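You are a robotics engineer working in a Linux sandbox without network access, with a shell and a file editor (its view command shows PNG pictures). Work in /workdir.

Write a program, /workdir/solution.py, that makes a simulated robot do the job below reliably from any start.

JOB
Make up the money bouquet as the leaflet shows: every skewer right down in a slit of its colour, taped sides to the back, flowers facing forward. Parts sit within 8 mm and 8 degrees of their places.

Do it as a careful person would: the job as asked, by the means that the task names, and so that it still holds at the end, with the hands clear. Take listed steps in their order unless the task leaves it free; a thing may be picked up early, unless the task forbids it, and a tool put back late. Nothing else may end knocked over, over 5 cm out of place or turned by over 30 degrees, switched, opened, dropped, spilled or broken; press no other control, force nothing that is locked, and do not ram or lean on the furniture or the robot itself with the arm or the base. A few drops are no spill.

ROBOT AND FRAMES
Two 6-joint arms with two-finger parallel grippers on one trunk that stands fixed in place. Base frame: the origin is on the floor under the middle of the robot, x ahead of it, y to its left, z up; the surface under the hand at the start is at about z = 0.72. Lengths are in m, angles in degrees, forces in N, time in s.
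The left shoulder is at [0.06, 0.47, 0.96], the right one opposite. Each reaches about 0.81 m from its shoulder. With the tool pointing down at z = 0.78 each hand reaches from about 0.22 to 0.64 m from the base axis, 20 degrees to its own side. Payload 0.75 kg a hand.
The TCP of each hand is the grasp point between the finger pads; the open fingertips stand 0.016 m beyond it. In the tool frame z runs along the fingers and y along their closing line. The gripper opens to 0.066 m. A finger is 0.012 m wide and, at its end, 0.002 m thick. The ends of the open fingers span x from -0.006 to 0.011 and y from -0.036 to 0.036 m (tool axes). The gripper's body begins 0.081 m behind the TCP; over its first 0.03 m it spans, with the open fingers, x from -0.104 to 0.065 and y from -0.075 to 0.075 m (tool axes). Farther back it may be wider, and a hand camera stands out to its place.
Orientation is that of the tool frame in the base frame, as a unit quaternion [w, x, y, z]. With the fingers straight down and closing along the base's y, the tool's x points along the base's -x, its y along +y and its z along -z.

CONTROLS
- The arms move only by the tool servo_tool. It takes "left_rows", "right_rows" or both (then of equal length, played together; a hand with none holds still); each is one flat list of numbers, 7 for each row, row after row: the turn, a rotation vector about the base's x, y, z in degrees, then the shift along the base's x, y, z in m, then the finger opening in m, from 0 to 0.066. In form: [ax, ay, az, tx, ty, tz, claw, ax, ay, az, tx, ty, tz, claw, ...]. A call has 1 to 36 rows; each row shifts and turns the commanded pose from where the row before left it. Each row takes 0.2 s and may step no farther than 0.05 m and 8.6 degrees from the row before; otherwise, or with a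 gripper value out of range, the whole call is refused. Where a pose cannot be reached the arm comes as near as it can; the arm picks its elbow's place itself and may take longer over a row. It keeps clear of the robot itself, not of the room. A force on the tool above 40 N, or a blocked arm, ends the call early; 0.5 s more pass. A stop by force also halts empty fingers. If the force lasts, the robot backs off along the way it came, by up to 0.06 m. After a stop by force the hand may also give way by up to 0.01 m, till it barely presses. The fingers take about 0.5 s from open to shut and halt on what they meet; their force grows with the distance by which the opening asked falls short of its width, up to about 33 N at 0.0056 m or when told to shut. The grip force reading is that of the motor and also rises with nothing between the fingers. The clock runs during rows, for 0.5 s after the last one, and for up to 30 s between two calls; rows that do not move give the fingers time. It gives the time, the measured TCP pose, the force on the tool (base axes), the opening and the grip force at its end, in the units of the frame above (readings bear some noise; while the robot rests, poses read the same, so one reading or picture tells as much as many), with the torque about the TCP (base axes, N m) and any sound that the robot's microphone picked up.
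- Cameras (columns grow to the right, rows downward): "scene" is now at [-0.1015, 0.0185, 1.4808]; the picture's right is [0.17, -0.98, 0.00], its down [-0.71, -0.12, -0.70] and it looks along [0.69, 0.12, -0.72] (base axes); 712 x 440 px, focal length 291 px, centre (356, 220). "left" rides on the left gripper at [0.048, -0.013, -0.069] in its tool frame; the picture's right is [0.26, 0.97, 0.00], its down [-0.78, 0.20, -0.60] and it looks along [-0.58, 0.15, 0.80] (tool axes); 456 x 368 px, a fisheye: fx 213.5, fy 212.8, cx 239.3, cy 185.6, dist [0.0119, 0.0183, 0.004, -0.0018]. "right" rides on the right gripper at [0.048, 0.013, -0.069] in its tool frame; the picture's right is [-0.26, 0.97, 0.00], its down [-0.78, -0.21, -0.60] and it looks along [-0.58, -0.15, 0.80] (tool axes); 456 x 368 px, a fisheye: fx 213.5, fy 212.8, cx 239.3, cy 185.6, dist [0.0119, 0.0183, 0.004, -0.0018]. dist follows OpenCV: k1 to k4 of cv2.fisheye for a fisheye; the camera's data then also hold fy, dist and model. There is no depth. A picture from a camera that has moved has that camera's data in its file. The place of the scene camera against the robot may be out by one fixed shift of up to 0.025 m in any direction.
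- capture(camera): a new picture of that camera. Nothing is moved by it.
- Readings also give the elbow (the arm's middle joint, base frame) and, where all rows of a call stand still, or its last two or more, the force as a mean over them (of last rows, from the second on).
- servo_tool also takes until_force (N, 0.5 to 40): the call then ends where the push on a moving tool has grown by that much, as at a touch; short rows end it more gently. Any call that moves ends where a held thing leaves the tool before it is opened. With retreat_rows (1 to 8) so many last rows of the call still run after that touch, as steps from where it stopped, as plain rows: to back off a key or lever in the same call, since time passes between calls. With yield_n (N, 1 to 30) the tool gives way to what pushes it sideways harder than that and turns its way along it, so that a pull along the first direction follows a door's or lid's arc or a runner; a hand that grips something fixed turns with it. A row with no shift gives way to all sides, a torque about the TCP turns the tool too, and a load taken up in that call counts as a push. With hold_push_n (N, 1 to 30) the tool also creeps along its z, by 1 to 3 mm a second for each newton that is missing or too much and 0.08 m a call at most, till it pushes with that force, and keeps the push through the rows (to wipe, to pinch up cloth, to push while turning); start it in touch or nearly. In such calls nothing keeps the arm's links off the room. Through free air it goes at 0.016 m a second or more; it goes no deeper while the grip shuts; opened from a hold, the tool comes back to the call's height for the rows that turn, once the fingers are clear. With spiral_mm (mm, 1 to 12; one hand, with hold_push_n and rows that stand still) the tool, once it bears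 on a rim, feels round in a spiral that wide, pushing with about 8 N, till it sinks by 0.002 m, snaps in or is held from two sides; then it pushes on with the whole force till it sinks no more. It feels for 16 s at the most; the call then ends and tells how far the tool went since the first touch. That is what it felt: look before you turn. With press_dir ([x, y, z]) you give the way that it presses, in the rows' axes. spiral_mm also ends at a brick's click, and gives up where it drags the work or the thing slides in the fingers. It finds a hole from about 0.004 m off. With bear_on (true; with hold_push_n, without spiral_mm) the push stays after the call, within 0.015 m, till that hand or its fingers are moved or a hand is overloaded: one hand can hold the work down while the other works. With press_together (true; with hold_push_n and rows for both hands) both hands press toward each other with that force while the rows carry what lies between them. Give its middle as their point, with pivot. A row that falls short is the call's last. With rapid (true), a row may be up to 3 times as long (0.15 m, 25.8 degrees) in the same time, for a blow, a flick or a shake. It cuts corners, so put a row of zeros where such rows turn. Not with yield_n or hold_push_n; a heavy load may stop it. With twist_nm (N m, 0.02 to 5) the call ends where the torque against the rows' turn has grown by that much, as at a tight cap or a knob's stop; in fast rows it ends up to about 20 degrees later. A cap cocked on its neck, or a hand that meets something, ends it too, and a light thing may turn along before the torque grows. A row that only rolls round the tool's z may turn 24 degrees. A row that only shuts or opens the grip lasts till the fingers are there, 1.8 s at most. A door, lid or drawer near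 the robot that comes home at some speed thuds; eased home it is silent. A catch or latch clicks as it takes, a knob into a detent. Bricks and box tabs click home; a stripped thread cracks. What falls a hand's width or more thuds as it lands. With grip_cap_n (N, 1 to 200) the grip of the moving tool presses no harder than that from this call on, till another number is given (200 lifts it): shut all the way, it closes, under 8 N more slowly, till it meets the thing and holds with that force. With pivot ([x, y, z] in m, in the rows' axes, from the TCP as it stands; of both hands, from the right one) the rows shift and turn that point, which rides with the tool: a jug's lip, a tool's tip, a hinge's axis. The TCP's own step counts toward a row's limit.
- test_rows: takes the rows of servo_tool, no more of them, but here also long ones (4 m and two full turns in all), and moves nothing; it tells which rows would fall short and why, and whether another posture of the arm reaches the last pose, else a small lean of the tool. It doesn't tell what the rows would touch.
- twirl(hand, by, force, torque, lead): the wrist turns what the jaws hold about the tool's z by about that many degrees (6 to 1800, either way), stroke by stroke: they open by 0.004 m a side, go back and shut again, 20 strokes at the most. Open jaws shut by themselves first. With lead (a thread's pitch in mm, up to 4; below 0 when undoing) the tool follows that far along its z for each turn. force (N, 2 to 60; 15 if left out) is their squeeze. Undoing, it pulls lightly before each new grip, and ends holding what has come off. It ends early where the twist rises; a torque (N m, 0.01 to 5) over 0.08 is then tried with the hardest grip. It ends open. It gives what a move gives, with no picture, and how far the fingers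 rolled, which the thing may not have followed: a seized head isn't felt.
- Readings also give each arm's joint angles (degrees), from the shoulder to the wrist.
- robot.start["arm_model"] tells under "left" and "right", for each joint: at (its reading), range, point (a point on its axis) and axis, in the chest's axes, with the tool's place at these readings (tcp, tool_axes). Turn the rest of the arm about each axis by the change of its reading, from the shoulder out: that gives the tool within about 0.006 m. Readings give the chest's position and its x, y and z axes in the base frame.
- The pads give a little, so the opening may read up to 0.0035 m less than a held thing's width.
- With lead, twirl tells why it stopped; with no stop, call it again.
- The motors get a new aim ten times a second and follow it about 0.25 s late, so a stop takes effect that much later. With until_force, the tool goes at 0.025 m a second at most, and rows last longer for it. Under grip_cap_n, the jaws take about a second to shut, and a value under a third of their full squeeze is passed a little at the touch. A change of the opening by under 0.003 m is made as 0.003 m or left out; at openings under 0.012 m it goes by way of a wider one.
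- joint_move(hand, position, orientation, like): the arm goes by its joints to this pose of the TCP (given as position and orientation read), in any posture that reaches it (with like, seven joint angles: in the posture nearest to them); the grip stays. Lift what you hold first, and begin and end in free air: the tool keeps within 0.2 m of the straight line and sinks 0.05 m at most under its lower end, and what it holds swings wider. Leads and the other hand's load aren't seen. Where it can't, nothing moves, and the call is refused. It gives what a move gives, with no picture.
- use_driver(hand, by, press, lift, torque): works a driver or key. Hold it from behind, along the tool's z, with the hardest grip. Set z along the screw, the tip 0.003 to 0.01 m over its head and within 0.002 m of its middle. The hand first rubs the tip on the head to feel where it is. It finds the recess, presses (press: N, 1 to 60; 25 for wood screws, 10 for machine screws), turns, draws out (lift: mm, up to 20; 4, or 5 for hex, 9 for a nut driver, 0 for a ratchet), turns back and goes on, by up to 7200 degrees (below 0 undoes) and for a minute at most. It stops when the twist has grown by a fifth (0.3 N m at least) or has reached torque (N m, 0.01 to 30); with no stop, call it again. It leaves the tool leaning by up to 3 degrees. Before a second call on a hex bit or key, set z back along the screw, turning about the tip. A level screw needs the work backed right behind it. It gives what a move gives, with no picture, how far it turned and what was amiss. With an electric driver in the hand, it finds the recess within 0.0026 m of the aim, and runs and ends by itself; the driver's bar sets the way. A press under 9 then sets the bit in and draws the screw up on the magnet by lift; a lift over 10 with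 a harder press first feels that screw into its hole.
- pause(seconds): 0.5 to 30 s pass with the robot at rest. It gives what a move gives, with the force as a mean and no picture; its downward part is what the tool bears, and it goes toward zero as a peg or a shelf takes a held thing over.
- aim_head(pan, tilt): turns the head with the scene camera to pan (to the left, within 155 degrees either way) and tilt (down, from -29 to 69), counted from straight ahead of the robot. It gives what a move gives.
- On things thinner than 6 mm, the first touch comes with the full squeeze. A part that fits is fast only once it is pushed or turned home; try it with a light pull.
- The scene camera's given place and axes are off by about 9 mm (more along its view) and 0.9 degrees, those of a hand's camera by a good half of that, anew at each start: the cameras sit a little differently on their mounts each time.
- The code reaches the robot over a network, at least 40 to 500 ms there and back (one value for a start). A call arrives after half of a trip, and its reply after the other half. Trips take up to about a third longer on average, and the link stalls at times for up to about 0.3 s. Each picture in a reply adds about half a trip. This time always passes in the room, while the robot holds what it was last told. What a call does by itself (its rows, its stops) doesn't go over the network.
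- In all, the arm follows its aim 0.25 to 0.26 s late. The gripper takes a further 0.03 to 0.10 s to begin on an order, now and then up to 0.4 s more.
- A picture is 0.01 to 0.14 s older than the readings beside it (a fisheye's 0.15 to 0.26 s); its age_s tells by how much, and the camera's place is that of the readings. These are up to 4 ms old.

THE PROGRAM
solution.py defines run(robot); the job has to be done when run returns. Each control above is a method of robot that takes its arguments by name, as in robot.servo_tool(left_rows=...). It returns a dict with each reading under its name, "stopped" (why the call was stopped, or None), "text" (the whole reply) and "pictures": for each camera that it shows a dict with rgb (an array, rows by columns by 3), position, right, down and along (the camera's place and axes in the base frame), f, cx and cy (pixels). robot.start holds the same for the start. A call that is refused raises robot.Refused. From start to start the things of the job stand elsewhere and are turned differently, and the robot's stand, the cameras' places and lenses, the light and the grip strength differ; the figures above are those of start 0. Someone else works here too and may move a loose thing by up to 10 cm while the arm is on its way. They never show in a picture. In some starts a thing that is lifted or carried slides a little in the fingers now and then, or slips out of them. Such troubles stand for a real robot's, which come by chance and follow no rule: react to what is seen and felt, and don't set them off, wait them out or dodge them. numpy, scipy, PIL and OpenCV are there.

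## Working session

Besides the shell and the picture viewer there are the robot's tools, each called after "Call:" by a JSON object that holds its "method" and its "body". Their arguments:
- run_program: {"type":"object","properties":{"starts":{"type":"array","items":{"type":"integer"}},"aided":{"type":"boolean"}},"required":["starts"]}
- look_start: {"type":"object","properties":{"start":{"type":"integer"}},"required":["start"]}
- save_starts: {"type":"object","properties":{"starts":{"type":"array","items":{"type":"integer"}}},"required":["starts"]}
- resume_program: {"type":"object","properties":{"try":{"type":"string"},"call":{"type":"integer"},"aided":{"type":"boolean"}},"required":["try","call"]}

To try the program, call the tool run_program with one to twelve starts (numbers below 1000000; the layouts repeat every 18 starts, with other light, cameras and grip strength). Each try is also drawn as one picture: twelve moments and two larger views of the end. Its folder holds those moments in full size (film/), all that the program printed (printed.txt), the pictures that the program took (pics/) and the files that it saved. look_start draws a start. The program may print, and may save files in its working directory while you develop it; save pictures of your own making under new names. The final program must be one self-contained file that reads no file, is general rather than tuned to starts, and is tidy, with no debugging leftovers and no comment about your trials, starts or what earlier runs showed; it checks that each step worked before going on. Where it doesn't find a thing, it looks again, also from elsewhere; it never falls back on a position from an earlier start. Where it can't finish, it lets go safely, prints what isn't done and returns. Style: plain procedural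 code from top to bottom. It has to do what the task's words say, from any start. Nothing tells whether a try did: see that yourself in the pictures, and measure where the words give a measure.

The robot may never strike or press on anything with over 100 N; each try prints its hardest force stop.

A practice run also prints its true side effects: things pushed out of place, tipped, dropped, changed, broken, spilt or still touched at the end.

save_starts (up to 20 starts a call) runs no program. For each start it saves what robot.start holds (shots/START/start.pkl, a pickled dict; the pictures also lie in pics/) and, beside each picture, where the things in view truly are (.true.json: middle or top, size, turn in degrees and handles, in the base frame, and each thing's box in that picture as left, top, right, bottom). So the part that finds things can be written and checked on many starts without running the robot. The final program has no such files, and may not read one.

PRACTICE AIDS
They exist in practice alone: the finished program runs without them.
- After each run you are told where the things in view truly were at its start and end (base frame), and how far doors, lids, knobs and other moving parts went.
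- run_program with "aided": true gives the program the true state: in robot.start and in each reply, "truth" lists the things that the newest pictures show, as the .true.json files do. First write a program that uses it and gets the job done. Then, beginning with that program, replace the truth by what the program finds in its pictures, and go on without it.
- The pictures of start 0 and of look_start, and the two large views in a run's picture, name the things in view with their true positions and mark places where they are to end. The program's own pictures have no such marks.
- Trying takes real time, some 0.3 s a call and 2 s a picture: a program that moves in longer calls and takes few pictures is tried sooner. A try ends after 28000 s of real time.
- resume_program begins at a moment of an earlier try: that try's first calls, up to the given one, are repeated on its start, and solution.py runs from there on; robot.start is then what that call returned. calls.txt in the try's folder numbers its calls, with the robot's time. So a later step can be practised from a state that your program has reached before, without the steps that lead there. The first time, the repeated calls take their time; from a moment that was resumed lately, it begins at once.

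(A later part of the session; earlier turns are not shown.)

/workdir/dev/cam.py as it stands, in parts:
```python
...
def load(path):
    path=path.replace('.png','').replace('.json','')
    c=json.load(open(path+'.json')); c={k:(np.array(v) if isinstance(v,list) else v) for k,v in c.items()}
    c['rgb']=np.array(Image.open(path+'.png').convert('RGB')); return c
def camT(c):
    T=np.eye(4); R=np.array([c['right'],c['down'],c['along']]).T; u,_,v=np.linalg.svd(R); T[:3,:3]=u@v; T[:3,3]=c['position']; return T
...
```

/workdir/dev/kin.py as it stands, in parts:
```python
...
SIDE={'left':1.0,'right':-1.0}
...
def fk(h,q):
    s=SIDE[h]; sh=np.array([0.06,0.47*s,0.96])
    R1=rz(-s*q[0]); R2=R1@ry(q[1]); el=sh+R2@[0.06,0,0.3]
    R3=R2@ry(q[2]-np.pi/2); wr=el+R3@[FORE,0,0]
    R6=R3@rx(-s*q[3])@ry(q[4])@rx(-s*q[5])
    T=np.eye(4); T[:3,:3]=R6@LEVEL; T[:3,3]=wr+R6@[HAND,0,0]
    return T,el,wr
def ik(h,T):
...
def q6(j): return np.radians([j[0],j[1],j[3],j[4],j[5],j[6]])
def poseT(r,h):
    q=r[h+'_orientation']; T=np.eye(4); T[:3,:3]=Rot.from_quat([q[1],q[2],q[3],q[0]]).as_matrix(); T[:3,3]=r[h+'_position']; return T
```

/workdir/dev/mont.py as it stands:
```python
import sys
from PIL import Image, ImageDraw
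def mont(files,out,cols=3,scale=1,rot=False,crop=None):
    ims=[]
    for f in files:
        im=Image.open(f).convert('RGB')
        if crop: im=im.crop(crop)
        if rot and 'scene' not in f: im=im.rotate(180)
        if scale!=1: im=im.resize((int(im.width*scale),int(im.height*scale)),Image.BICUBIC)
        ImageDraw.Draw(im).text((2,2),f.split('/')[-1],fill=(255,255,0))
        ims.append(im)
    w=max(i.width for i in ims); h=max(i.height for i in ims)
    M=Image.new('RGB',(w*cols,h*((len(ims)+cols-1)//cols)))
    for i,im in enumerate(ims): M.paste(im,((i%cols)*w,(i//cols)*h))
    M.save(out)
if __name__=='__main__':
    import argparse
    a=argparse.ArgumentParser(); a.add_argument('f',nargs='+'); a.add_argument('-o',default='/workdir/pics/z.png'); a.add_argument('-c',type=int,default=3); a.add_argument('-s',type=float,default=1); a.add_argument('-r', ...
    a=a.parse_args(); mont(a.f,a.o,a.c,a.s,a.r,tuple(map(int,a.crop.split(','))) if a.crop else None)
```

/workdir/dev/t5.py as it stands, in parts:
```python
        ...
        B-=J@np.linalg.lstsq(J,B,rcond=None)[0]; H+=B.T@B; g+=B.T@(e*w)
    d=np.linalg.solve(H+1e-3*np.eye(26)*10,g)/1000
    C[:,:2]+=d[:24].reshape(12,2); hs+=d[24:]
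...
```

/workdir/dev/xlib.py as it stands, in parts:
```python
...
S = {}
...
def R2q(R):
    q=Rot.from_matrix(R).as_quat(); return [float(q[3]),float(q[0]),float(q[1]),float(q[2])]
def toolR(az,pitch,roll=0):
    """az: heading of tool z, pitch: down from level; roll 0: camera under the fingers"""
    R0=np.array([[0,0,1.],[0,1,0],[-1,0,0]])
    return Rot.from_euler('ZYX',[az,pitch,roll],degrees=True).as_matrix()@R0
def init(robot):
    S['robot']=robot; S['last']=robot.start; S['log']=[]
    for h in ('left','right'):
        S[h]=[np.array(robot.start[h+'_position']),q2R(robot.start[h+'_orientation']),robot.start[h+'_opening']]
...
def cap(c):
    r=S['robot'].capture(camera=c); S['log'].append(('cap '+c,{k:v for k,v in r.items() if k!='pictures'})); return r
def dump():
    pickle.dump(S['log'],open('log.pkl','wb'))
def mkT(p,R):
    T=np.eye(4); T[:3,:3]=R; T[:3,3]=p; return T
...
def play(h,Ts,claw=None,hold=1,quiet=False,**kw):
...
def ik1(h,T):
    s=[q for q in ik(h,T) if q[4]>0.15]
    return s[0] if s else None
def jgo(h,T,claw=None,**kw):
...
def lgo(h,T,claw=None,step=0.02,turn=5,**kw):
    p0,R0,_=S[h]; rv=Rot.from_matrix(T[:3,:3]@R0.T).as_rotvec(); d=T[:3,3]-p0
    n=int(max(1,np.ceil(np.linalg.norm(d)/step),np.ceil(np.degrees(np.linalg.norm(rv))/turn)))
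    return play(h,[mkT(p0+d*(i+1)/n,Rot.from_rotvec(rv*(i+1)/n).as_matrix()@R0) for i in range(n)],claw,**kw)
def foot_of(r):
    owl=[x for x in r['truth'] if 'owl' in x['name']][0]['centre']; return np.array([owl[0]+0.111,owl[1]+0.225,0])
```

View /workdir/pics/z.png

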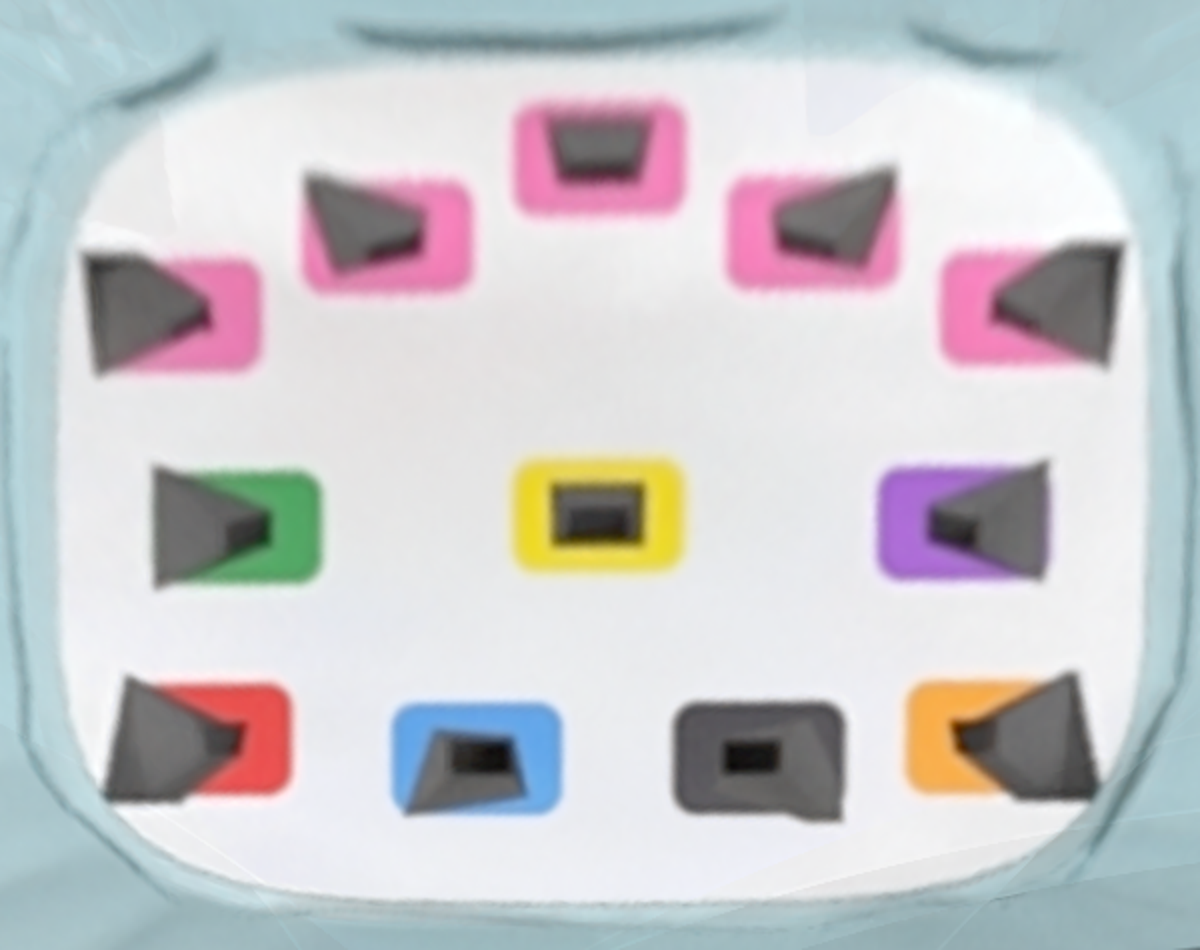

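```bash
cd /workdir; python3 - <<'EOF'
s=open('dev/t5.py').read()
s=s.replace("d=np.linalg.solve(H+1e-3*np.eye(26)*10,g)/1000","v=np.r_[C[:,:2].ravel(),hs]; v/=np.linalg.norm(v); d=np.linalg.solve(H+np.eye(26)*0.1+1e5*np.outer(v,v),g)/1000")
open('dev/t5.py','w').write(s)
EOF
python3 dev/t5.py
cat > dev/t6.py <<'EOF'
import sys,glob; sys.path.insert(0,'/workdir/dev')
from kin import *; from cam import *
import pickle
from scipy.optimize import least_squares
np.set_printoptions(precision=2,suppress=True,linewidth=200)
out,C,hs=pickle.load(open('dev/p2.pkl','rb'))
D={}
for o in out:
    if o.get('bad') or o['sd']>0.15: continue
    run=o['f'].split('/')[1]; h='left' if 'left' in o['f'] else 'right'; c=load(o['f']); Tc=camT(c)
    L=pickle.load(open(f'runs/{run}/log.pkl','rb'))
    best=None
    for t,r in L:
        if t!='move': continue
        Tm=poseT(r,h); X=np.linalg.inv(Tm)@Tc; e=np.linalg.norm(X[:3,3]-[0.048,-0.013*SIDE[h],-0.069])+np.linalg.norm(X[:3,2]-[-0.58,0.15*SIDE[h],0.8])*0.1
        if best is None or e<best[0]: best=(e,r,X)
    e,r,X=best
    D.setdefault((run,h),[]).append(dict(q=[q for q in ik(h,poseT(r,h)) if q[4]>0][0],Tm=poseT(r,h),X=X,Tp=o['Tp'],Tc=Tc,foot=o['foot'],f=o['f']))
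pickle.dump(D,open('dev/cal.pkl','wb'))
for k,v in D.items():
    print(k,len(v),np.mean([d['X'] for d in v],0)[:3].round(4).tolist(), np.std([d['X'][:3,3] for d in v],0)*1000)
    E=np.array([np.r_[Rot.from_matrix(d['Tp'][:3,:3]@d['Tc'][:3,:3].T).as_rotvec(degrees=True),(d['Tc'][:3,3]-d['Tp'][:3,3]-[*d['foot'],0.8])*1000] for d in v])
    print('  mean',E.mean(0),'sd',E.std(0))
EOF
python3 dev/t6.py
```

```text
0 0.1384914162407807 0.7543387386147579 -0.17471368169947246
1 0.0974180189353812 0.43643476946145426 0.043954917240091984
2 0.09718919052693377 0.4212412671188147 0.059111951398413215
3 0.09978424596486599 0.41816200640139745 0.0710249543581303
4 0.09855026575911544 0.41764120660849335 0.0720236175631199
5 0.10018653051567517 0.4214417684425989 0.0732393983955891
6 0.1001458622485519 0.4252149136201468 0.07485218943738661
7 0.09904252137576605 0.42755497484785254 0.07417605351553638
[[ 20.23  27.78  35.39  27.77  20.21  -1.14   0.    -1.16 -22.41 -24.32 -24.41 -22.36]
 [ 42.12  21.08   0.01 -21.07 -42.1   35.96   0.   -35.96  38.86  11.92 -15.95 -38.8 ]] [5.5  8.47]
17
('004_start0', 'left') 21 [[0.2567, -0.7758, -0.5765, 0.0473], [0.9665, 0.2061, 0.1531, -0.0118], [-0.0, -0.5964, 0.8027, -0.0691]] [0.19 0.14 0.15]
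  mean [  2.44  -0.95  -1.47 -40.19   2.75  -4.76] sd [0.39 0.33 0.41 2.49 2.27 1.57]
('004_start0', 'right') 20 [[-0.2556, -0.7759, -0.5768, 0.0476], [0.9668, -0.2054, -0.1523, 0.0142], [-0.0003, -0.5966, 0.8026, -0.07]] [0.14 0.17 0.23]
  mean [  0.93  -0.05  -3.54 -49.65   0.75   1.5 ] sd [0.46 0.51 0.21 2.84 1.07 0.58]
('004_start4', 'left') 16 [[0.2557, -0.7749, -0.578, 0.0474], [0.9668, 0.2052, 0.1525, -0.0119], [0.0004, -0.5978, 0.8016, -0.0691]] [0.16 0.19 0.17]
  mean [  0.78   1.79   4.6  -58.96  -7.04   0.89] sd [0.59 0.3  0.58 2.83 3.63 1.2 ]
('004_start4', 'right') 21 [[-0.2558, -0.7751, -0.5778, 0.0475], [0.9667, -0.2054, -0.1525, 0.0142], [-0.0005, -0.5976, 0.8018, -0.0701]] [0.16 0.18 0.14]
  mean [  4.32   1.47  -3.53 -48.79   5.32   0.97] sd [0.33 0.59 0.69 1.92 3.89 1.15]
('004_start9', 'left') 20 [[0.255, -0.7759, -0.577, 0.0474], [0.9669, 0.204, 0.1529, -0.0118], [-0.0009, -0.5969, 0.8023, -0.0691]] [0.18 0.17 0.21]
  mean [  2.28  -4.59  -2.57 -45.22   2.82  -4.09] sd [0.45 0.55 0.52 1.32 2.65 1.76]
('004_start9', 'right') 15 [[-0.2568, -0.7751, -0.5773, 0.0476], [0.9665, -0.2068, -0.1523, 0.0142], [-0.0014, -0.5971, 0.8022, -0.07]] [0.15 0.16 0.12]
  mean [ -0.11  -1.79  -1.58 -43.69  -1.49   1.17] sd [0.88 0.43 0.7  0.56 0.51 1.15]
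```

```bash
cd /workdir; cat > dev/t7.py <<'EOF'
import sys,glob; sys.path.insert(0,'/workdir/dev')
from kin import *; from cam import *
import pickle
from scipy.optimize import least_squares
np.set_printoptions(precision=2,suppress=True,linewidth=200)
D=pickle.load(open('dev/cal.pkl','rb'))
def E(x):
    T=np.eye(4); T[:3,:3]=Rot.from_rotvec(x[:3]).as_matrix(); T[:3,3]=x[3:6]; return T
keys=list(D)
def fit(name,use_q,use_tool,use_world,verbose=True):
    def res(x,ret=False):
        R=[]; 
        for n,k in enumerate(keys):
            p=x[4+18*n:22+18*n]; X=np.mean([d['X'] for d in D[k]],0); rr=[]
            for d in D[k]:
                T=fk(k[1],d['q']+p[:6])[0]@E(p[6:12])@X
                W=E(p[12:18]); T[:3,:3]=W[:3,:3]@T[:3,:3]; T[:3,3]+=W[:3,3]
                Tp=d['Tp'].copy(); Tp[:3,3]*=1+x[3]
                o=np.array([d['foot'][0]-0.05,d['foot'][1],0.8])+x[:3]
                a=T[:3,:3].T@(o-T[:3,3]); b=Tp[:3,:3].T@(-Tp[:3,3])
                rr.append(np.r_[Rot.from_matrix(T[:3,:3]@Tp[:3,:3].T).as_rotvec(degrees=True),T[:3,:3]@(a-b)*1000])
            rr=np.array(rr); R.append((rr/[.3,.3,.3,.5,.5,.5]).ravel())
            if ret: print('  ',k,'sd',rr.std(0),'dq',np.degrees(p[:6]),'tool',np.degrees(p[6:9]),p[9:12]*1000, *(('w',np.degrees(p[12:15]),p[15:]*1000) if use_world else ()))
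            R.append(p[:6]/(0.03 if use_q else 1e-6)); R.append(p[6:12]/(np.array([.05,.05,.05,.005,.005,.005]) if use_tool else 1e-6)); R.append(p[12:]/(np.array([.05,.05,.05,.005,.005,.005]) if use_world else 1e-6))
        return np.concatenate(R)
    r=least_squares(res,np.zeros(4+18*6),x_scale=0.01,max_nfev=8); print(name,'cost',r.cost,r.x[:4]*1000); res(r.x,True)
fit('tool',0,1,0); fit('q+tool',1,1,0); fit('world+tool',0,1,1)
EOF
time python3 dev/t7.py
```

```text
tool cost 7619.231847411676 [  2.06  -1.68  -4.08 -29.13]
   ('004_start0', 'left') sd [0.5  0.57 0.19 1.72 0.67 1.21] dq [-0.  0.  0. -0.  0. -0.] tool [-1.41 -0.15  2.6 ] [ 4.09 -5.89  0.8 ]
   ('004_start0', 'right') sd [0.23 0.45 0.25 3.15 1.44 1.42] dq [-0.  0.  0. -0.  0.  0.] tool [ 0.99 -0.24  3.58] [ 1.17 -6.53  9.48]
   ('004_start4', 'left') sd [0.33 0.68 0.58 4.61 2.49 1.76] dq [-0.  0.  0. -0.  0.  0.] tool [-2.62  1.28 -3.83] [-5.9  13.34 13.36]
   ('004_start4', 'right') sd [0.88 1.56 0.94 1.85 4.89 3.58] dq [ 0.  0.  0.  0. -0.  0.] tool [-2.18  0.06  4.92] [ 1.72 -9.25  9.71]
   ('004_start9', 'left') sd [2.21 0.92 1.27 2.6  4.54 2.43] dq [-0. -0. -0. -0. -0. -0.] tool [-1.29 -3.46  3.3 ] [-5.37 -4.01  0.95]
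   ('004_start9', 'right') sd [1.18 0.58 0.87 1.52 1.53 1.33] dq [-0. -0. -0. -0. -0.  0.] tool [ 1.27 -0.88  1.28] [ 3.17 -1.85  5.98]
q+tool cost 480.5764471409453 [ 3.91  2.48  6.97 -1.97]
   ('004_start0', 'left') sd [0.39 0.39 0.31 0.33 0.38 0.4 ] dq [-0.37 -1.05  0.22 -0.34  1.16 -0.76] tool [-0.79 -0.04  2.11] [ 4.4  -8.23 -5.59]
   ('004_start0', 'right') sd [0.2  0.45 0.27 0.31 0.52 0.29] dq [-0.44 -0.79 -0.15  0.41  0.91  0.71] tool [ 0.74 -0.34  1.98] [-0.35  0.93  3.68]
   ('004_start4', 'left') sd [0.51 0.43 0.32 0.37 0.45 0.56] dq [-1.5  -1.36  0.62  1.77  2.13  0.42] tool [-1.27 -0.11 -1.16] [-4.07  1.95  5.56]
   ('004_start4', 'right') sd [0.52 0.4  0.32 0.49 0.48 0.71] dq [-0.88 -2.02  1.2   3.76 -1.21  0.48] tool [-0.02 -0.6   1.35] [-1.45 -5.49  7.16]
   ('004_start9', 'left') sd [0.48 0.43 0.31 0.31 0.42 0.38] dq [ 1.24 -1.31  0.6  -4.5   0.12  0.02] tool [-0.54 -0.59 -0.06] [-4.42  0.78 -1.28]
   ('004_start9', 'right') sd [0.31 0.32 0.27 0.31 0.49 0.73] dq [ 0.67 -0.34 -0.27 -2.47  0.07  0.75] tool [0.35 0.36 2.09] [ 0.88 -0.47 -0.16]
world+tool cost 1006.5537953808083 [ 3.5  -0.26 -3.35 -3.39]
   ('004_start0', 'left') sd [0.35 0.31 0.21 0.9  0.58 0.85] dq [-0. -0.  0.  0.  0. -0.] tool [-0.33  0.12  3.02] [ 4.6  -8.94 -1.28] w [ 0.79 -0.44  0.99] [0.   2.62 1.53]
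   ('004_start0', 'right') sd [0.28 0.32 0.22 0.94 0.83 0.6 ] dq [0. 0. 0. 0. 0. 0.] tool [ 0.16 -0.25  1.63] [0.62 1.97 8.03] w [ 0.3   0.11 -2.11] [ 1.4  -5.22  2.05]
   ('004_start4', 'left') sd [0.67 0.5  0.5  1.48 1.53 1.41] dq [ 0.  0.  0.  0.  0. -0.] tool [-0.39  0.37  1.32] [-1.77 -3.04 13.2 ] w [-0.28  1.86  5.66] [ 6.39 11.42  5.58]
   ('004_start4', 'right') sd [0.39 0.67 0.7  0.59 0.77 1.75] dq [ 0. -0. -0.  0. -0. -0.] tool [-0.33  0.14 -1.8 ] [-3.62 -0.19  1.47] w [ 4.87  1.8  -5.3 ] [ 0.21 -4.87 -4.84]
   ('004_start9', 'left') sd [0.42 0.48 0.29 0.56 0.6  0.81] dq [-0. -0. -0. -0. -0.  0.] tool [-0.04 -0.06 -3.88] [-4.26  6.79  1.02] w [ 3.82 -4.69 -6.14] [-5.9  -5.5  -0.65]
   ('004_start9', 'right') sd [0.15 0.19 0.28 0.42 0.21 0.77] dq [-0.  0.  0. -0. -0.  0.] tool [-0.17  0.53  4.56] [ 2.78 -3.67  1.35] w [-1.78 -3.14  2.32] [-2.1   1.54 -3.67]
real	0m31.792s
user	0m34.230s
sys	0m0.052s
```

```bash
cd /workdir; cat >> dev/xlib.py <<'EOF'
import builtins
LOGF=open('log.txt','w')
def print(*a): builtins.print(*a,file=LOGF,flush=True)
def jmove(h,T):
    q=np.degrees(ik1(h,T)); like=[q[0],q[1],0,q[2],q[3],q[4],q[5]]
    r=S['robot'].joint_move(hand=h,position=[float(x) for x in T[:3,3]],orientation=R2q(T[:3,:3]),like=[float(x) for x in like]); note(r,'move')
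    S[h]=[T[:3,3].copy(),T[:3,:3].copy(),S[h][2]]; print('jmove',h,(np.array(r[h+'_position'])-T[:3,3])*1000,r['time'])
_note=note
def note(r,tag=''):
    _note(r,tag)
def mark(h): S['log'].append(('cmd',dict(h=h,T=mkT(S[h][0],S[h][1]),r={k:v for k,v in S['last'].items() if k not in('pictures','truth','text')})))
EOF
cat > dev/e3.py <<'EOF'
def run(robot):
    init(robot); foot=foot_of(robot.start); P=foot+[-0.046,0,0.80]
    park={h:mkT([0.25,0.5*SIDE[h],1.15],toolR(-30*SIDE[h],60)) for h in SIDE}
    for h in SIDE:
        lgo(h,mkT(S[h][0]+[-0.03,0.03*SIDE[h],0.02],S[h][1])); jmove(h,park[h]); mark(h)
    h='right'
    jgo(h,mkT([0.33,-0.1,1.1],toolR(30,50))); mark(h)
    T=mkT(P+[-0.03,0,0.12],toolR(0,30)); jgo(h,T); mark(h); q0=ik1(h,T)
    for k in range(3):
        r=robot.pause(seconds=1); note(r,'move'); mark(h)
    seq=[0.25]*8+[-0.25]*16+[0.25]*14+[-1.5]+[-0.1]*10+[-1]+[3]+[0.1]*8
    q=q0.copy()
    for d in seq:
        q=q+np.radians(d)*np.array([1,1,-1,1,1,1]); play(h,[fk(h,q)[0]],hold=1); mark(h)
    jgo(h,mkT([0.33,-0.1,1.1],toolR(30,50))); mark(h)
    # gripper pictures
    jgo('right',mkT([0.30,-0.06,1.12],toolR(90,0)),claw=0.066)
    for T in (mkT([0.30,0.10,1.16],toolR(-90,50)),mkT([0.26,0.05,1.22],toolR(-80,85))):
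        jgo('left',T,hold=2); cap('left'); cap('right')
    for roll in (90,180-20):
        jgo('right',mkT([0.30,-0.06,1.12],toolR(90,0,roll*0.999)),hold=2); cap('left'); cap('scene')
    jgo('right',mkT([0.30,-0.06,1.12],toolR(90,0,0)),hold=2); cap('scene')
    for c in (0.05,0.03,0.015,0.0):
        play('right',[],claw=c,hold=4); cap('right')
    cap('left')
    for c in (0.03,0.0,0.066):
        play('left',[],claw=c,hold=4); cap('left')
    dump()
EOF
cat dev/kin.py dev/xlib.py dev/e3.py > solution.py
```

```text
(no output)
```

Call:
{"method": "run_program", "body": {"starts": [0], "aided": true}}

```text
start 0: the program ran to its end; ended at 137 s after 98 calls; force stops 0; side effects: none; picture: runs/005_start0/film.png
truly, at the start (base frame, m): banknote on a skewer middle [0.342, 0.255, 0.849], turned -90.0 degrees; banknote on a skewer middle [0.402, 0.3, 0.849], turned -90.0 degrees; banknote on a skewer middle [0.462, 0.255, 0.849], turned -90.0 degrees; banknote on a skewer middle [0.522, 0.3, 0.849], turned -90.0 degrees; banknote on a skewer middle [0.582, 0.255, 0.849], turned -90.0 degrees; yellow wafers on a skewer middle [0.577, -0.205, 0.82], turned -90.0 degrees; green crackers on a skewer middle [0.538, -0.28, 0.809], turned -90.0 degrees; purple sweet on a skewer middle [0.497, -0.205, 0.818], turned -90.0 degrees; blue greeting on a skewer middle [0.464, -0.28, 0.792], turned -90.0 degrees; black owl on a skewer middle [0.424, -0.205, 0.798], turned -90.0 degrees; red silk daisy middle [0.286, -0.156, 0.728], turned 157.0 degrees; orange silk daisy middle [0.34, -0.103, 0.728], turned -139.0 degrees; wrapped foot with marked slits middle [0.535, 0.02, 0.868], turned -90.0 degrees; pink thank-you topper middle [0.426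, 0.456, 0.78], turned -90.0 degrees; purple sweet carton middle [0.32, 0.46, 0.755], turned -90.0 degrees; purple sweet carton middle [0.32, 0.53, 0.755], turned -90.0 degrees
truly, at the end (base frame, m): banknote on a skewer middle [0.342, 0.255, 0.849], turned -90.0 degrees; banknote on a skewer middle [0.402, 0.3, 0.849], turned -90.0 degrees; banknote on a skewer middle [0.462, 0.255, 0.849], turned -90.0 degrees; banknote on a skewer middle [0.522, 0.3, 0.849], turned -90.0 degrees; banknote on a skewer middle [0.582, 0.255, 0.849], turned -90.0 degrees; yellow wafers on a skewer middle [0.577, -0.205, 0.82], turned -90.0 degrees; green crackers on a skewer middle [0.538, -0.28, 0.809], turned -90.0 degrees; purple sweet on a skewer middle [0.497, -0.205, 0.818], turned -90.0 degrees; blue greeting on a skewer middle [0.464, -0.28, 0.792], turned -90.0 degrees; black owl on a skewer middle [0.424, -0.205, 0.798], turned -90.0 degrees; red silk daisy middle [0.286, -0.156, 0.728], turned 157.0 degrees; orange silk daisy middle [0.34, -0.103, 0.728], turned -139.0 degrees; wrapped foot with marked slits middle [0.535, 0.02, 0.868], turned -90.0 degrees
```

```bash
cd /workdir; grep -E "jmove|STOP" runs/005_start0/log.txt; cat > dev/t8.py <<'EOF'
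import sys,glob; sys.path.insert(0,'/workdir/dev')
import kin; from kin import *; from cam import *
import pickle
from scipy.optimize import least_squares
np.set_printoptions(precision=2,suppress=True,linewidth=200)
def qest(r,h):
    q0=q6(r[h+'_joint angles']); Tm=poseT(r,h)
    def f(q):
        T,el,_=fk(h,q); return np.r_[(q-q0)/0.0006,(T[:3,3]-Tm[:3,3])/0.0001,Rot.from_matrix(T[:3,:3]@Tm[:3,:3].T).as_rotvec()/0.001]
    s=least_squares(f,q0); return s.x,s.fun
if __name__=='__main__':
  L=pickle.load(open('runs/005_start0/log.pkl','rb'))
  for t,d in L:
    if t!='cmd': continue
    h=d['h']; qc=[q for q in ik(h,d['T']) if q[4]>0][0]; qm,e=qest(d['r'],h)
    if h=='right' and d['r']['time']>10 and 'q0' not in dir(): q0=qc
    print(h[0],d['r']['time'],'cmd %.2f'%np.degrees(qc-(q0 if 'q0' in dir() else 0))[0],'err',np.degrees(qm-qc),d['r'][h+'_force'])
  R=[]
  for run in ('004_start0','004_start4'):
    for t,r in pickle.load(open(f'runs/{run}/log.pkl','rb')):
        if t=='move':
            for h in SIDE:
                T,el,_=fk(h,q6(r[h+'_joint angles'])); Tm=poseT(r,h); R.append(np.r_[T[:3,:3].T@(T[:3,3]-Tm[:3,3])*1000*[1,SIDE[h],1],(el-r[h+'_elbow'])*1000*[1,SIDE[h],1],(T[:3,3]-Tm[:3,3])*1000*[1,SIDE[h],1]])
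  print(np.mean(R,0),np.std(R,0))
EOF
python3 dev/t8.py; P=runs/005_start0/pics; python3 dev/mont.py -c 4 -s 0.85 -r $(ls $P/*t.png | tail -n +3)
```

```text
jmove left [ 0.7  1.7 -2.3] 4.0
jmove right [ 1.2 -1.5 -2. ] 8.4
l 4.0 cmd -37.73 err [ 0.23  0.43  0.06 -0.53 -0.14  0.07] [1.8, 0.5, 1.8]
r 8.4 cmd -37.73 err [ 0.42  0.6  -0.07 -0.53 -0.11  0.38] [0.5, -0.6, 1.8]
r 13.4 cmd 0.00 err [-0.47 -0.07  1.01  0.74  0.11 -0.81] [-1.8, -3.3, -0.7]
r 15.8 cmd 2.69 err [-0.18  0.81  0.37  0.53 -0.16 -0.39] [-1.9, -4.3, 0.0]
r 17.5 cmd 2.69 err [-0.18  0.81  0.37  0.53 -0.16 -0.39] [-1.3, -4.5, 1.0]
r 19.3 cmd 2.69 err [-0.18  0.81  0.37  0.53 -0.16 -0.39] [-2.5, -4.6, 0.6]
r 21.1 cmd 2.69 err [-0.18  0.81  0.37  0.53 -0.16 -0.39] [-1.6, -4.8, 0.6]
r 22.3 cmd 2.94 err [-0.2   0.8   0.44  0.29 -0.31 -0.34] [-1.6, -4.5, 0.8]
r 23.4 cmd 3.19 err [-0.1   0.97 -0.05  0.12  0.25 -0.49] [-1.8, -3.6, 1.4]
r 24.6 cmd 3.44 err [-0.22  0.75  0.17  0.16 -0.05 -0.35] [0.0, -0.3, 0.6]
r 25.8 cmd 3.69 err [-0.16  0.49  0.44  0.13 -0.26 -0.38] [1.2, -1.3, 0.5]
r 27.1 cmd 3.94 err [-0.08  0.52  0.68  0.16 -0.1  -0.24] [-1.8, -4.1, -0.4]
r 28.3 cmd 4.19 err [-0.19  0.35  0.94 -0.09 -0.23 -0.27] [-2.0, -4.2, 1.1]
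r 29.5 cmd 4.44 err [-0.16  0.14  1.14  0.1  -0.27  0.06] [-2.0, -3.4, 0.9]
r 30.7 cmd 4.69 err [-0.08  0.26  1.26 -0.07 -0.24  0.01] [-2.9, -3.9, 1.5]
r 31.9 cmd 4.44 err [ 0.16  0.55  0.79  0.29 -0.03  0.17] [-2.1, -4.9, 0.8]
r 33.1 cmd 4.19 err [0.15 0.79 0.56 0.54 0.26 0.12] [-1.5, -3.1, 0.3]
r 34.3 cmd 3.94 err [ 0.1   1.04  0.3   0.75  0.27 -0.16] [0.7, 2.2, -0.8]
r 35.5 cmd 3.69 err [ 0.07  1.3   0.47  0.35 -0.13  0.22] [1.5, 3.2, -0.2]
r 36.8 cmd 3.44 err [ 0.14  1.56  0.81  0.17 -0.21  0.55] [2.1, 5.7, -1.3]
r 38.0 cmd 3.19 err [0.27 1.75 0.53 0.44 0.17 0.04] [0.1, -1.6, -1.4]
r 39.2 cmd 2.94 err [0.2  2.   0.29 0.68 0.41 0.07] [-0.3, 1.5, -1.7]
r 40.4 cmd 2.69 err [0.17 2.26 0.07 0.44 0.37 0.3 ] [1.8, 5.9, -2.3]
r 41.6 cmd 2.44 err [ 0.12  2.19  0.04  0.69  0.3  -0.03] [2.6, 6.4, -1.0]
r 42.8 cmd 2.19 err [0.16 2.19 0.36 0.43 0.14 0.31] [2.1, 4.9, -1.9]
r 44.0 cmd 1.94 err [0.07 2.25 0.32 0.22 0.01 0.48] [2.6, 5.6, -1.8]
r 45.2 cmd 1.69 err [0.08 2.49 0.06 0.43 0.14 0.41] [2.7, 4.6, -2.4]
r 46.4 cmd 1.44 err [0.16 2.19 0.32 0.28 0.08 0.65] [2.7, 4.8, -1.0]
r 47.6 cmd 1.19 err [ 0.12  2.32  0.1   0.53  0.26 -0.3 ] [2.5, 4.3, -1.6]
r 48.9 cmd 0.94 err [ 0.05  2.45 -0.08  0.51 -0.08 -0.21] [2.8, 5.3, -2.6]
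r 50.0 cmd 0.69 err [ 0.25  2.58 -0.32  0.55  0.17  0.02] [3.1, 4.7, -2.6]
r 51.2 cmd 0.94 err [ 0.    2.32 -0.01  0.17 -0.   -0.03] [2.0, 5.9, -0.7]
r 52.5 cmd 1.19 err [ 0.02  2.09  0.26 -0.06 -0.24  0.01] [2.8, 5.0, -2.4]
r 53.6 cmd 1.44 err [-0.09  1.85  0.2   0.58 -0.01 -0.25] [0.7, -1.4, -1.4]
r 54.9 cmd 1.69 err [-0.1   1.59  0.48  0.34 -0.16 -0.5 ] [0.0, -0.4, -0.9]
r 56.1 cmd 1.94 err [ 0.06  1.34  0.62  0.08  0.19 -0.13] [-1.0, -1.9, -0.6]
r 57.4 cmd 2.19 err [-0.15  1.07  0.84  0.15 -0.07 -0.19] [-1.4, -0.8, -0.4]
r 58.6 cmd 2.44 err [-0.1   0.82  0.81  0.19 -0.29 -0.12] [-1.0, -3.0, 0.4]
r 59.8 cmd 2.69 err [-0.09  0.58  1.03  0.03 -0.15  0.23] [-1.4, -1.9, -0.7]
r 61.0 cmd 2.94 err [ 0.02  0.54  0.8  -0.1  -0.   -0.  ] [-1.8, -4.5, 0.4]
r 62.2 cmd 3.19 err [-0.12  0.28  1.05  0.13 -0.24 -0.09] [-1.6, -2.9, -0.2]
r 63.4 cmd 3.44 err [-0.16  0.27  1.02  0.29 -0.39 -0.04] [-2.4, -5.0, 0.4]
r 64.7 cmd 3.69 err [-0.03  0.68  0.42  0.23  0.02 -0.08] [-1.8, -3.2, 0.6]
r 65.8 cmd 3.94 err [-0.08  0.62  0.5   0.18 -0.11 -0.42] [-1.9, -3.9, -1.0]
r 67.0 cmd 4.19 err [-0.16  0.54  0.67  0.43 -0.25 -0.07] [-2.2, -4.2, 1.0]
r 68.2 cmd 2.69 err [ 0.04  2.03 -0.46  0.53  0.43  0.14] [0.6, 2.8, -0.6]
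r 69.4 cmd 2.59 err [ 0.15  2.14 -0.45  0.56  0.51  0.23] [2.6, 5.0, -0.1]
r 70.6 cmd 2.49 err [ 0.18  2.23 -0.53  0.53  0.45  0.1 ] [1.1, 4.7, -1.3]
r 71.8 cmd 2.39 err [ 0.16  2.33 -0.54  0.64  0.55  0.04] [2.0, 4.7, -0.7]
r 73.0 cmd 2.29 err [ 0.14  2.4  -0.57  0.75  0.51  0.03] [1.8, 3.0, -1.2]
r 74.2 cmd 2.19 err [ 0.14  2.5  -0.65  0.82  0.54 -0.4 ] [1.7, 4.5, -1.0]
r 75.6 cmd 2.09 err [ 0.05  2.41  0.02  0.54  0.11 -0.08] [2.0, 5.5, -2.4]
r 76.8 cmd 1.99 err [0.09 2.42 0.07 0.54 0.02 0.1 ] [1.4, 4.4, -2.3]
r 78.1 cmd 1.89 err [-0.05  2.36 -0.02  0.64  0.08  0.11] [2.0, 4.8, -1.2]
r 79.3 cmd 1.79 err [ 0.05  2.07  0.45  0.23 -0.06  0.22] [1.9, 6.5, -1.3]
r 80.5 cmd 1.69 err [ 0.04  2.18  0.34  0.32 -0.07  0.3 ] [2.3, 5.8, -2.0]
r 81.7 cmd 0.69 err [-0.08  1.96  0.63  0.45  0.14  0.04] [2.7, 5.9, -1.1]
r 82.9 cmd 3.69 err [ 0.05  0.36  0.63  0.23 -0.18 -0.58] [-1.8, -3.7, 1.1]
r 84.1 cmd 3.79 err [-0.08  0.32  0.67  0.14 -0.25 -0.38] [-1.0, -3.1, -0.3]
r 85.3 cmd 3.89 err [-0.18  0.31  0.78  0.06 -0.34 -0.29] [-1.1, -3.0, -0.1]
r 86.5 cmd 3.99 err [-0.23  0.6   0.46  0.42 -0.04 -0.3 ] [-1.3, -4.6, 0.2]
r 87.7 cmd 4.09 err [-0.27  0.73  0.27  0.35 -0.05 -0.37] [-0.7, -4.7, 0.7]
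r 89.0 cmd 4.19 err [-0.22  0.72  0.27  0.26 -0.06 -0.47] [-2.0, -3.7, -0.4]
r 90.2 cmd 4.29 err [-0.3   0.82  0.25  0.15 -0.07 -0.57] [-1.9, -4.6, 0.4]
r 91.4 cmd 4.39 err [-0.1   0.73  0.35  0.05  0.01 -0.58] [-1.4, -4.2, 1.6]
r 92.6 cmd 4.49 err [-0.19  0.6   0.45  0.35 -0.06 -0.28] [-1.7, -3.5, 1.3]
r 95.0 cmd -0.00 err [ 0.3   1.85 -0.32 -0.2   0.48  0.5 ] [1.7, 3.9, 0.7]
[-0.05  0.09  0.37  0.09  0.04 -0.09  0.27 -0.05 -0.3 ] [0.26 0.4  0.33 0.28 0.41 0.34 0.24 0.37 0.36]
```

View /workdir/pics/z.png

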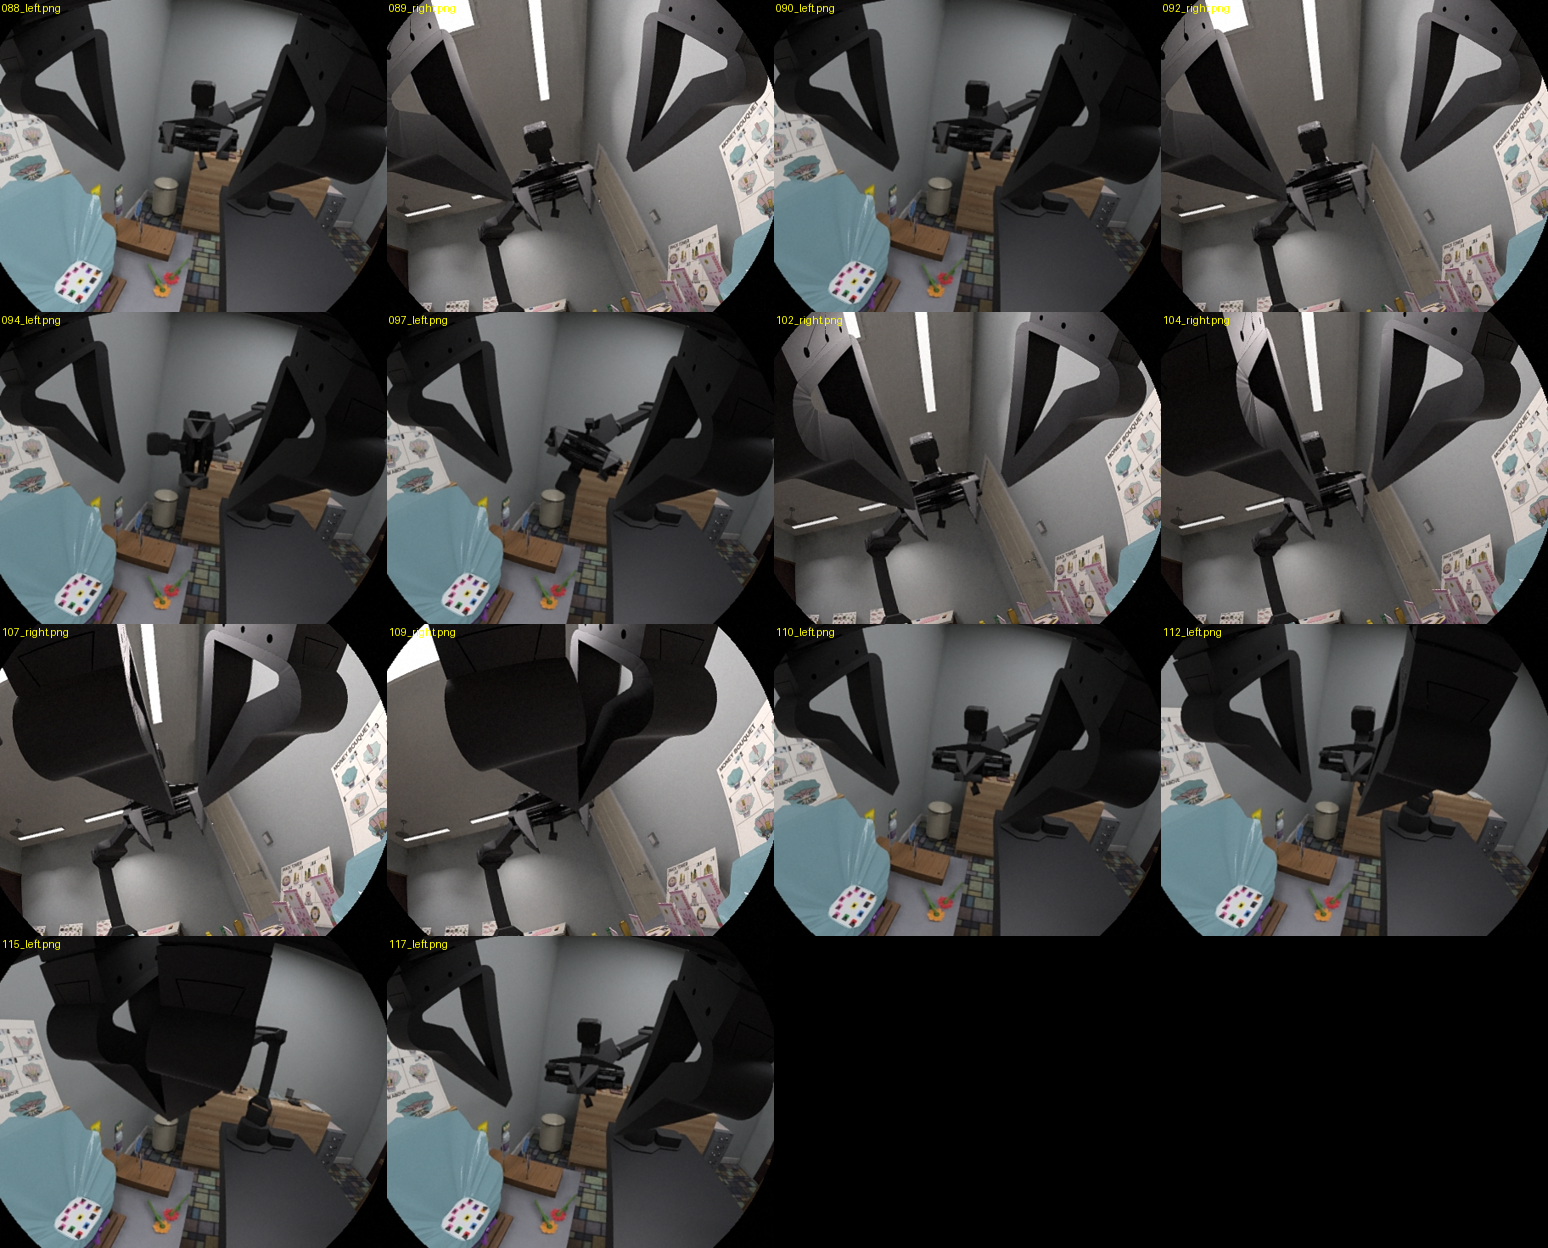

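```bash
cd /workdir; cat > dev/t9.py <<'EOF'
import sys,glob; sys.path.insert(0,'/workdir/dev')
from kin import *
import pickle
np.set_printoptions(precision=1,suppress=True,linewidth=200)
L=pickle.load(open('runs/005_start0/log.pkl','rb')); prev=None
for t,d in L:
    if t!='cmd' or d['h']!='right' or d['r']['time']<21 or d['r']['time']>93: continue
    Tm=poseT(d['r'],'right'); Tc=d['T']
    if prev is not None and (d['r']['time']<46 or d['r']['time']>68): print(d['r']['time'],'dcmd',(Tc-prev[0])[:3,3]*1000,'dmeas',(Tm-prev[1])[:3,3]*1000,'err',(Tm-Tc)[:3,3]*1000,Rot.from_matrix(Tm[:3,:3]@Tc[:3,:3].T).as_rotvec(degrees=True),np.array(d['r']['right_joint angles'])[[0,1,3,4,5,6]]-prev[2])
    prev=(Tc,Tm,np.array(d['r']['right_joint angles'])[[0,1,3,4,5,6]])
EOF
python3 dev/t9.py
```

```text
22.3 dcmd [-2.2  1.4 -1.7] dmeas [-1.8  1.7 -1.4] err [  0.2  -2.6 -12. ] [-1.1  0.7  0.2] [ 0.2  0.2 -0.2  0.   0.1  0.3]
23.4 dcmd [-2.2  1.4 -1.7] dmeas [-2.   1.7  0.2] err [  0.3  -2.3 -10.1] [-1.3  0.4 -0.1] [ 0.4  0.5 -0.7  0.1  0.8  0.1]
24.6 dcmd [-2.2  1.4 -1.7] dmeas [-1.4  1.1 -1. ] err [ 1.1 -2.6 -9.5] [-1.   0.5 -0. ] [0.1 0.  0.  0.3 0.  0.4]
25.8 dcmd [-2.2  1.4 -1.7] dmeas [-3.1  1.8 -0.5] err [ 0.2 -2.2 -8.3] [-1.   0.5  0.2] [0.3 0.  0.  0.2 0.  0.2]
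27.1 dcmd [-2.2  1.4 -1.7] dmeas [-3.4  0.5 -3.5] err [ -0.9  -3.1 -10.1] [-1.2  0.5  0.1] [0.3 0.3 0.  0.3 0.4 0.4]
28.3 dcmd [-2.2  1.4 -1.7] dmeas [-1.2  0.3 -0.8] err [ 0.1 -4.2 -9.2] [-1.3  0.3  0.2] [0.2 0.1 0.  0.  0.1 0.2]
29.5 dcmd [-2.3  1.3 -1.7] dmeas [-3.1  1.1 -1.2] err [-0.7 -4.4 -8.7] [-0.9  0.6 -0. ] [ 0.2  0.  -0.1  0.4  0.2  0.6]
30.7 dcmd [-2.3  1.3 -1.7] dmeas [-2.8  1.3 -3.2] err [ -1.3  -4.5 -10.2] [-1.3  0.6  0.2] [ 0.4  0.4 -0.1  0.1  0.3  0.2]
31.9 dcmd [ 2.3 -1.3  1.7] dmeas [0.2 0.9 0.6] err [ -3.3  -2.2 -11.3] [-0.9  0.7 -0. ] [-0.1  0.  -0.2  0.1  0.  -0.1]
33.1 dcmd [ 2.3 -1.3  1.7] dmeas [ 2.2 -2.   0. ] err [ -3.4  -2.9 -13. ] [-1.1  0.9 -0.4] [-0.2  0.   0.   0.   0.  -0.3]
34.3 dcmd [ 2.2 -1.4  1.7] dmeas [ 2.7 -1.1  0.1] err [ -2.9  -2.6 -14.6] [-1.2  1.  -0.2] [-0.3  0.   0.   0.  -0.2 -0.5]
35.5 dcmd [ 2.2 -1.4  1.7] dmeas [ 2.6 -0.9 -1.3] err [ -2.6  -2.1 -17.6] [-1.2  1.  -0.1] [-0.3  0.   0.4 -0.7 -0.7  0.1]
36.8 dcmd [ 2.2 -1.4  1.7] dmeas [ 1.3 -1.9 -2.7] err [ -3.5  -2.6 -22. ] [-1.5  1.  -0. ] [-0.2  0.   0.6 -0.4 -0.3  0.1]
38.0 dcmd [ 2.2 -1.4  1.7] dmeas [ 1.  -1.1  0.8] err [ -4.7  -2.3 -22.8] [-1.9  1.2 -0.1] [-0.1  0.   0.   0.   0.1 -0.8]
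39.2 dcmd [ 2.2 -1.4  1.7] dmeas [ 2.8 -2.2  0. ] err [ -4.   -3.1 -24.5] [-1.9  1.4 -0.4] [-0.3  0.   0.   0.   0.  -0.2]
40.4 dcmd [ 2.2 -1.4  1.7] dmeas [ 3.  -0.9  0.9] err [ -3.2  -2.6 -25.3] [-1.9  1.3 -0.4] [-0.3  0.   0.  -0.5 -0.3  0. ]
41.6 dcmd [ 2.1 -1.4  1.7] dmeas [ 2.3 -1.4  1.8] err [ -3.   -2.6 -25.2] [-1.9  1.4 -0.3] [-0.3 -0.4  0.2  0.  -0.3 -0.6]
42.8 dcmd [ 2.1 -1.5  1.7] dmeas [ 1.7 -1.5  0.3] err [ -3.5  -2.6 -26.5] [-1.9  1.4 -0.2] [-0.2 -0.2  0.6 -0.5 -0.4  0.1]
44.0 dcmd [ 2.1 -1.5  1.7] dmeas [ 3.2 -1.4  1.7] err [ -2.4  -2.5 -26.5] [-1.8  1.3 -0.3] [-0.4 -0.2  0.2 -0.5 -0.4 -0.1]
45.2 dcmd [ 2.1 -1.5  1.7] dmeas [ 2.1 -1.2  0.3] err [ -2.4  -2.3 -27.9] [-1.8  1.4 -0.4] [-0.2  0.   0.   0.  -0.1 -0.3]
68.2 dcmd [13.2 -8.4 10.1] dmeas [12.6 -6.7  1.1] err [ -1.2  -1.6 -20. ] [-1.2  0.9 -0.6] [-1.3  0.   0.4 -1.4 -0.8 -1.3]
69.4 dcmd [ 0.9 -0.6  0.7] dmeas [-0.1 -0.2 -0.6] err [ -2.2  -1.2 -21.3] [-1.3  1.2 -0.6] [ 0.   0.   0.1 -0.1  0.   0. ]
70.6 dcmd [ 0.9 -0.6  0.7] dmeas [0.7 0.  0.3] err [ -2.3  -0.6 -21.6] [-1.5  1.1 -0.5] [-0.1  0.   0.  -0.1 -0.2 -0.2]
71.8 dcmd [ 0.9 -0.6  0.7] dmeas [ 0.8 -1.1 -0.6] err [ -2.4  -1.2 -22.9] [-1.5  1.1 -0.6] [-0.1  0.   0.1  0.   0.  -0.2]
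73.0 dcmd [ 0.9 -0.6  0.7] dmeas [ 1.  -0.6 -0.2] err [ -2.2  -1.2 -23.8] [-1.5  1.4 -0.6] [-0.1  0.   0.1  0.  -0.1 -0.1]
74.2 dcmd [ 0.9 -0.6  0.7] dmeas [ 0.8 -0.5  0. ] err [ -2.3  -1.1 -24.4] [-2.   1.4 -0.4] [-0.1  0.   0.   0.  -0.1 -0.5]
75.6 dcmd [ 0.8 -0.6  0.7] dmeas [ 0.9 -1.7 -2. ] err [ -2.2  -2.2 -27.1] [-2.1  1.5 -0.2] [-0.2 -0.2  0.8 -0.4 -0.5  0.2]
76.8 dcmd [ 0.8 -0.6  0.7] dmeas [ 0.4 -0.3  0.2] err [ -2.7  -1.9 -27.6] [-2.   1.5 -0.1] [-0.1 -0.1  0.1 -0.1 -0.2  0.1]
78.1 dcmd [ 0.8 -0.6  0.7] dmeas [ 2.  -1.5  1.7] err [ -1.5  -2.8 -26.6] [-1.8  1.5 -0.4] [-0.2 -0.1  0.   0.  -0.1 -0.1]
79.3 dcmd [ 0.8 -0.6  0.7] dmeas [ 0.  -0.4  1.8] err [ -2.4  -2.7 -25.4] [-1.9  1.3 -0. ] [ 0.  -0.4  0.6 -0.5 -0.2  0. ]
80.5 dcmd [ 0.8 -0.6  0.7] dmeas [ 1.  -0.4  0. ] err [ -2.2  -2.5 -26.1] [-1.8  1.3 -0.1] [-0.1  0.   0.   0.  -0.1  0. ]
81.7 dcmd [ 8.3 -6.   6.6] dmeas [ 8.8 -8.2  6.9] err [ -1.7  -4.6 -25.8] [-2.1  1.5 -0.4] [-1.1 -1.2  1.3 -0.9 -0.8 -1.3]
82.9 dcmd [-25.5  17.5 -20.1] dmeas [-25.8  20.4  -2.5] err [-2.  -1.7 -8.3] [-1.1  0.6  0.5] [ 3.1  1.4 -3.   2.8  2.7  2.4]
84.1 dcmd [-0.9  0.6 -0.7] dmeas [ 0.3 -0.1 -0.3] err [-0.8 -2.4 -7.9] [-1.   0.5  0.3] [ 0.   0.  -0.1  0.   0.   0.3]
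85.3 dcmd [-0.9  0.5 -0.7] dmeas [-0.1 -0.2 -1.1] err [ 0.  -3.1 -8.3] [-1.1  0.6  0.2] [0.  0.1 0.  0.  0.  0.2]
86.5 dcmd [-0.9  0.5 -0.7] dmeas [-0.6 -0.1 -2.6] err [  0.3  -3.8 -10.2] [-1.1  0.7 -0.2] [ 0.   0.4 -0.4  0.5  0.4  0.1]
87.7 dcmd [-0.9  0.5 -0.7] dmeas [-0.2  0.8 -0.8] err [  1.   -3.5 -10.4] [-1.   0.7 -0.2] [ 0.1  0.2 -0.3  0.   0.1  0. ]
89.0 dcmd [-0.9  0.5 -0.7] dmeas [-1.2  1.  -0.3] err [  0.7  -3.1 -10. ] [-1.1  0.6  0. ] [ 0.1  0.1 -0.1  0.   0.1  0. ]
90.2 dcmd [-0.9  0.5 -0.7] dmeas [-0.1  0.1 -1.3] err [  1.5  -3.5 -10.6] [-1.3  0.5  0. ] [ 0.   0.2 -0.1  0.   0.1  0. ]
91.4 dcmd [-0.9  0.5 -0.7] dmeas [-2.5  1.4  0. ] err [-0.1 -2.7 -9.9] [-1.4  0.5  0.2] [0.3 0.  0.  0.  0.2 0.1]
92.6 dcmd [-0.9  0.5 -0.7] dmeas [-0.8 -0.2 -0.7] err [ 0.  -3.4 -9.9] [-1.   0.7 -0.1] [0.  0.  0.  0.4 0.  0.4]
```

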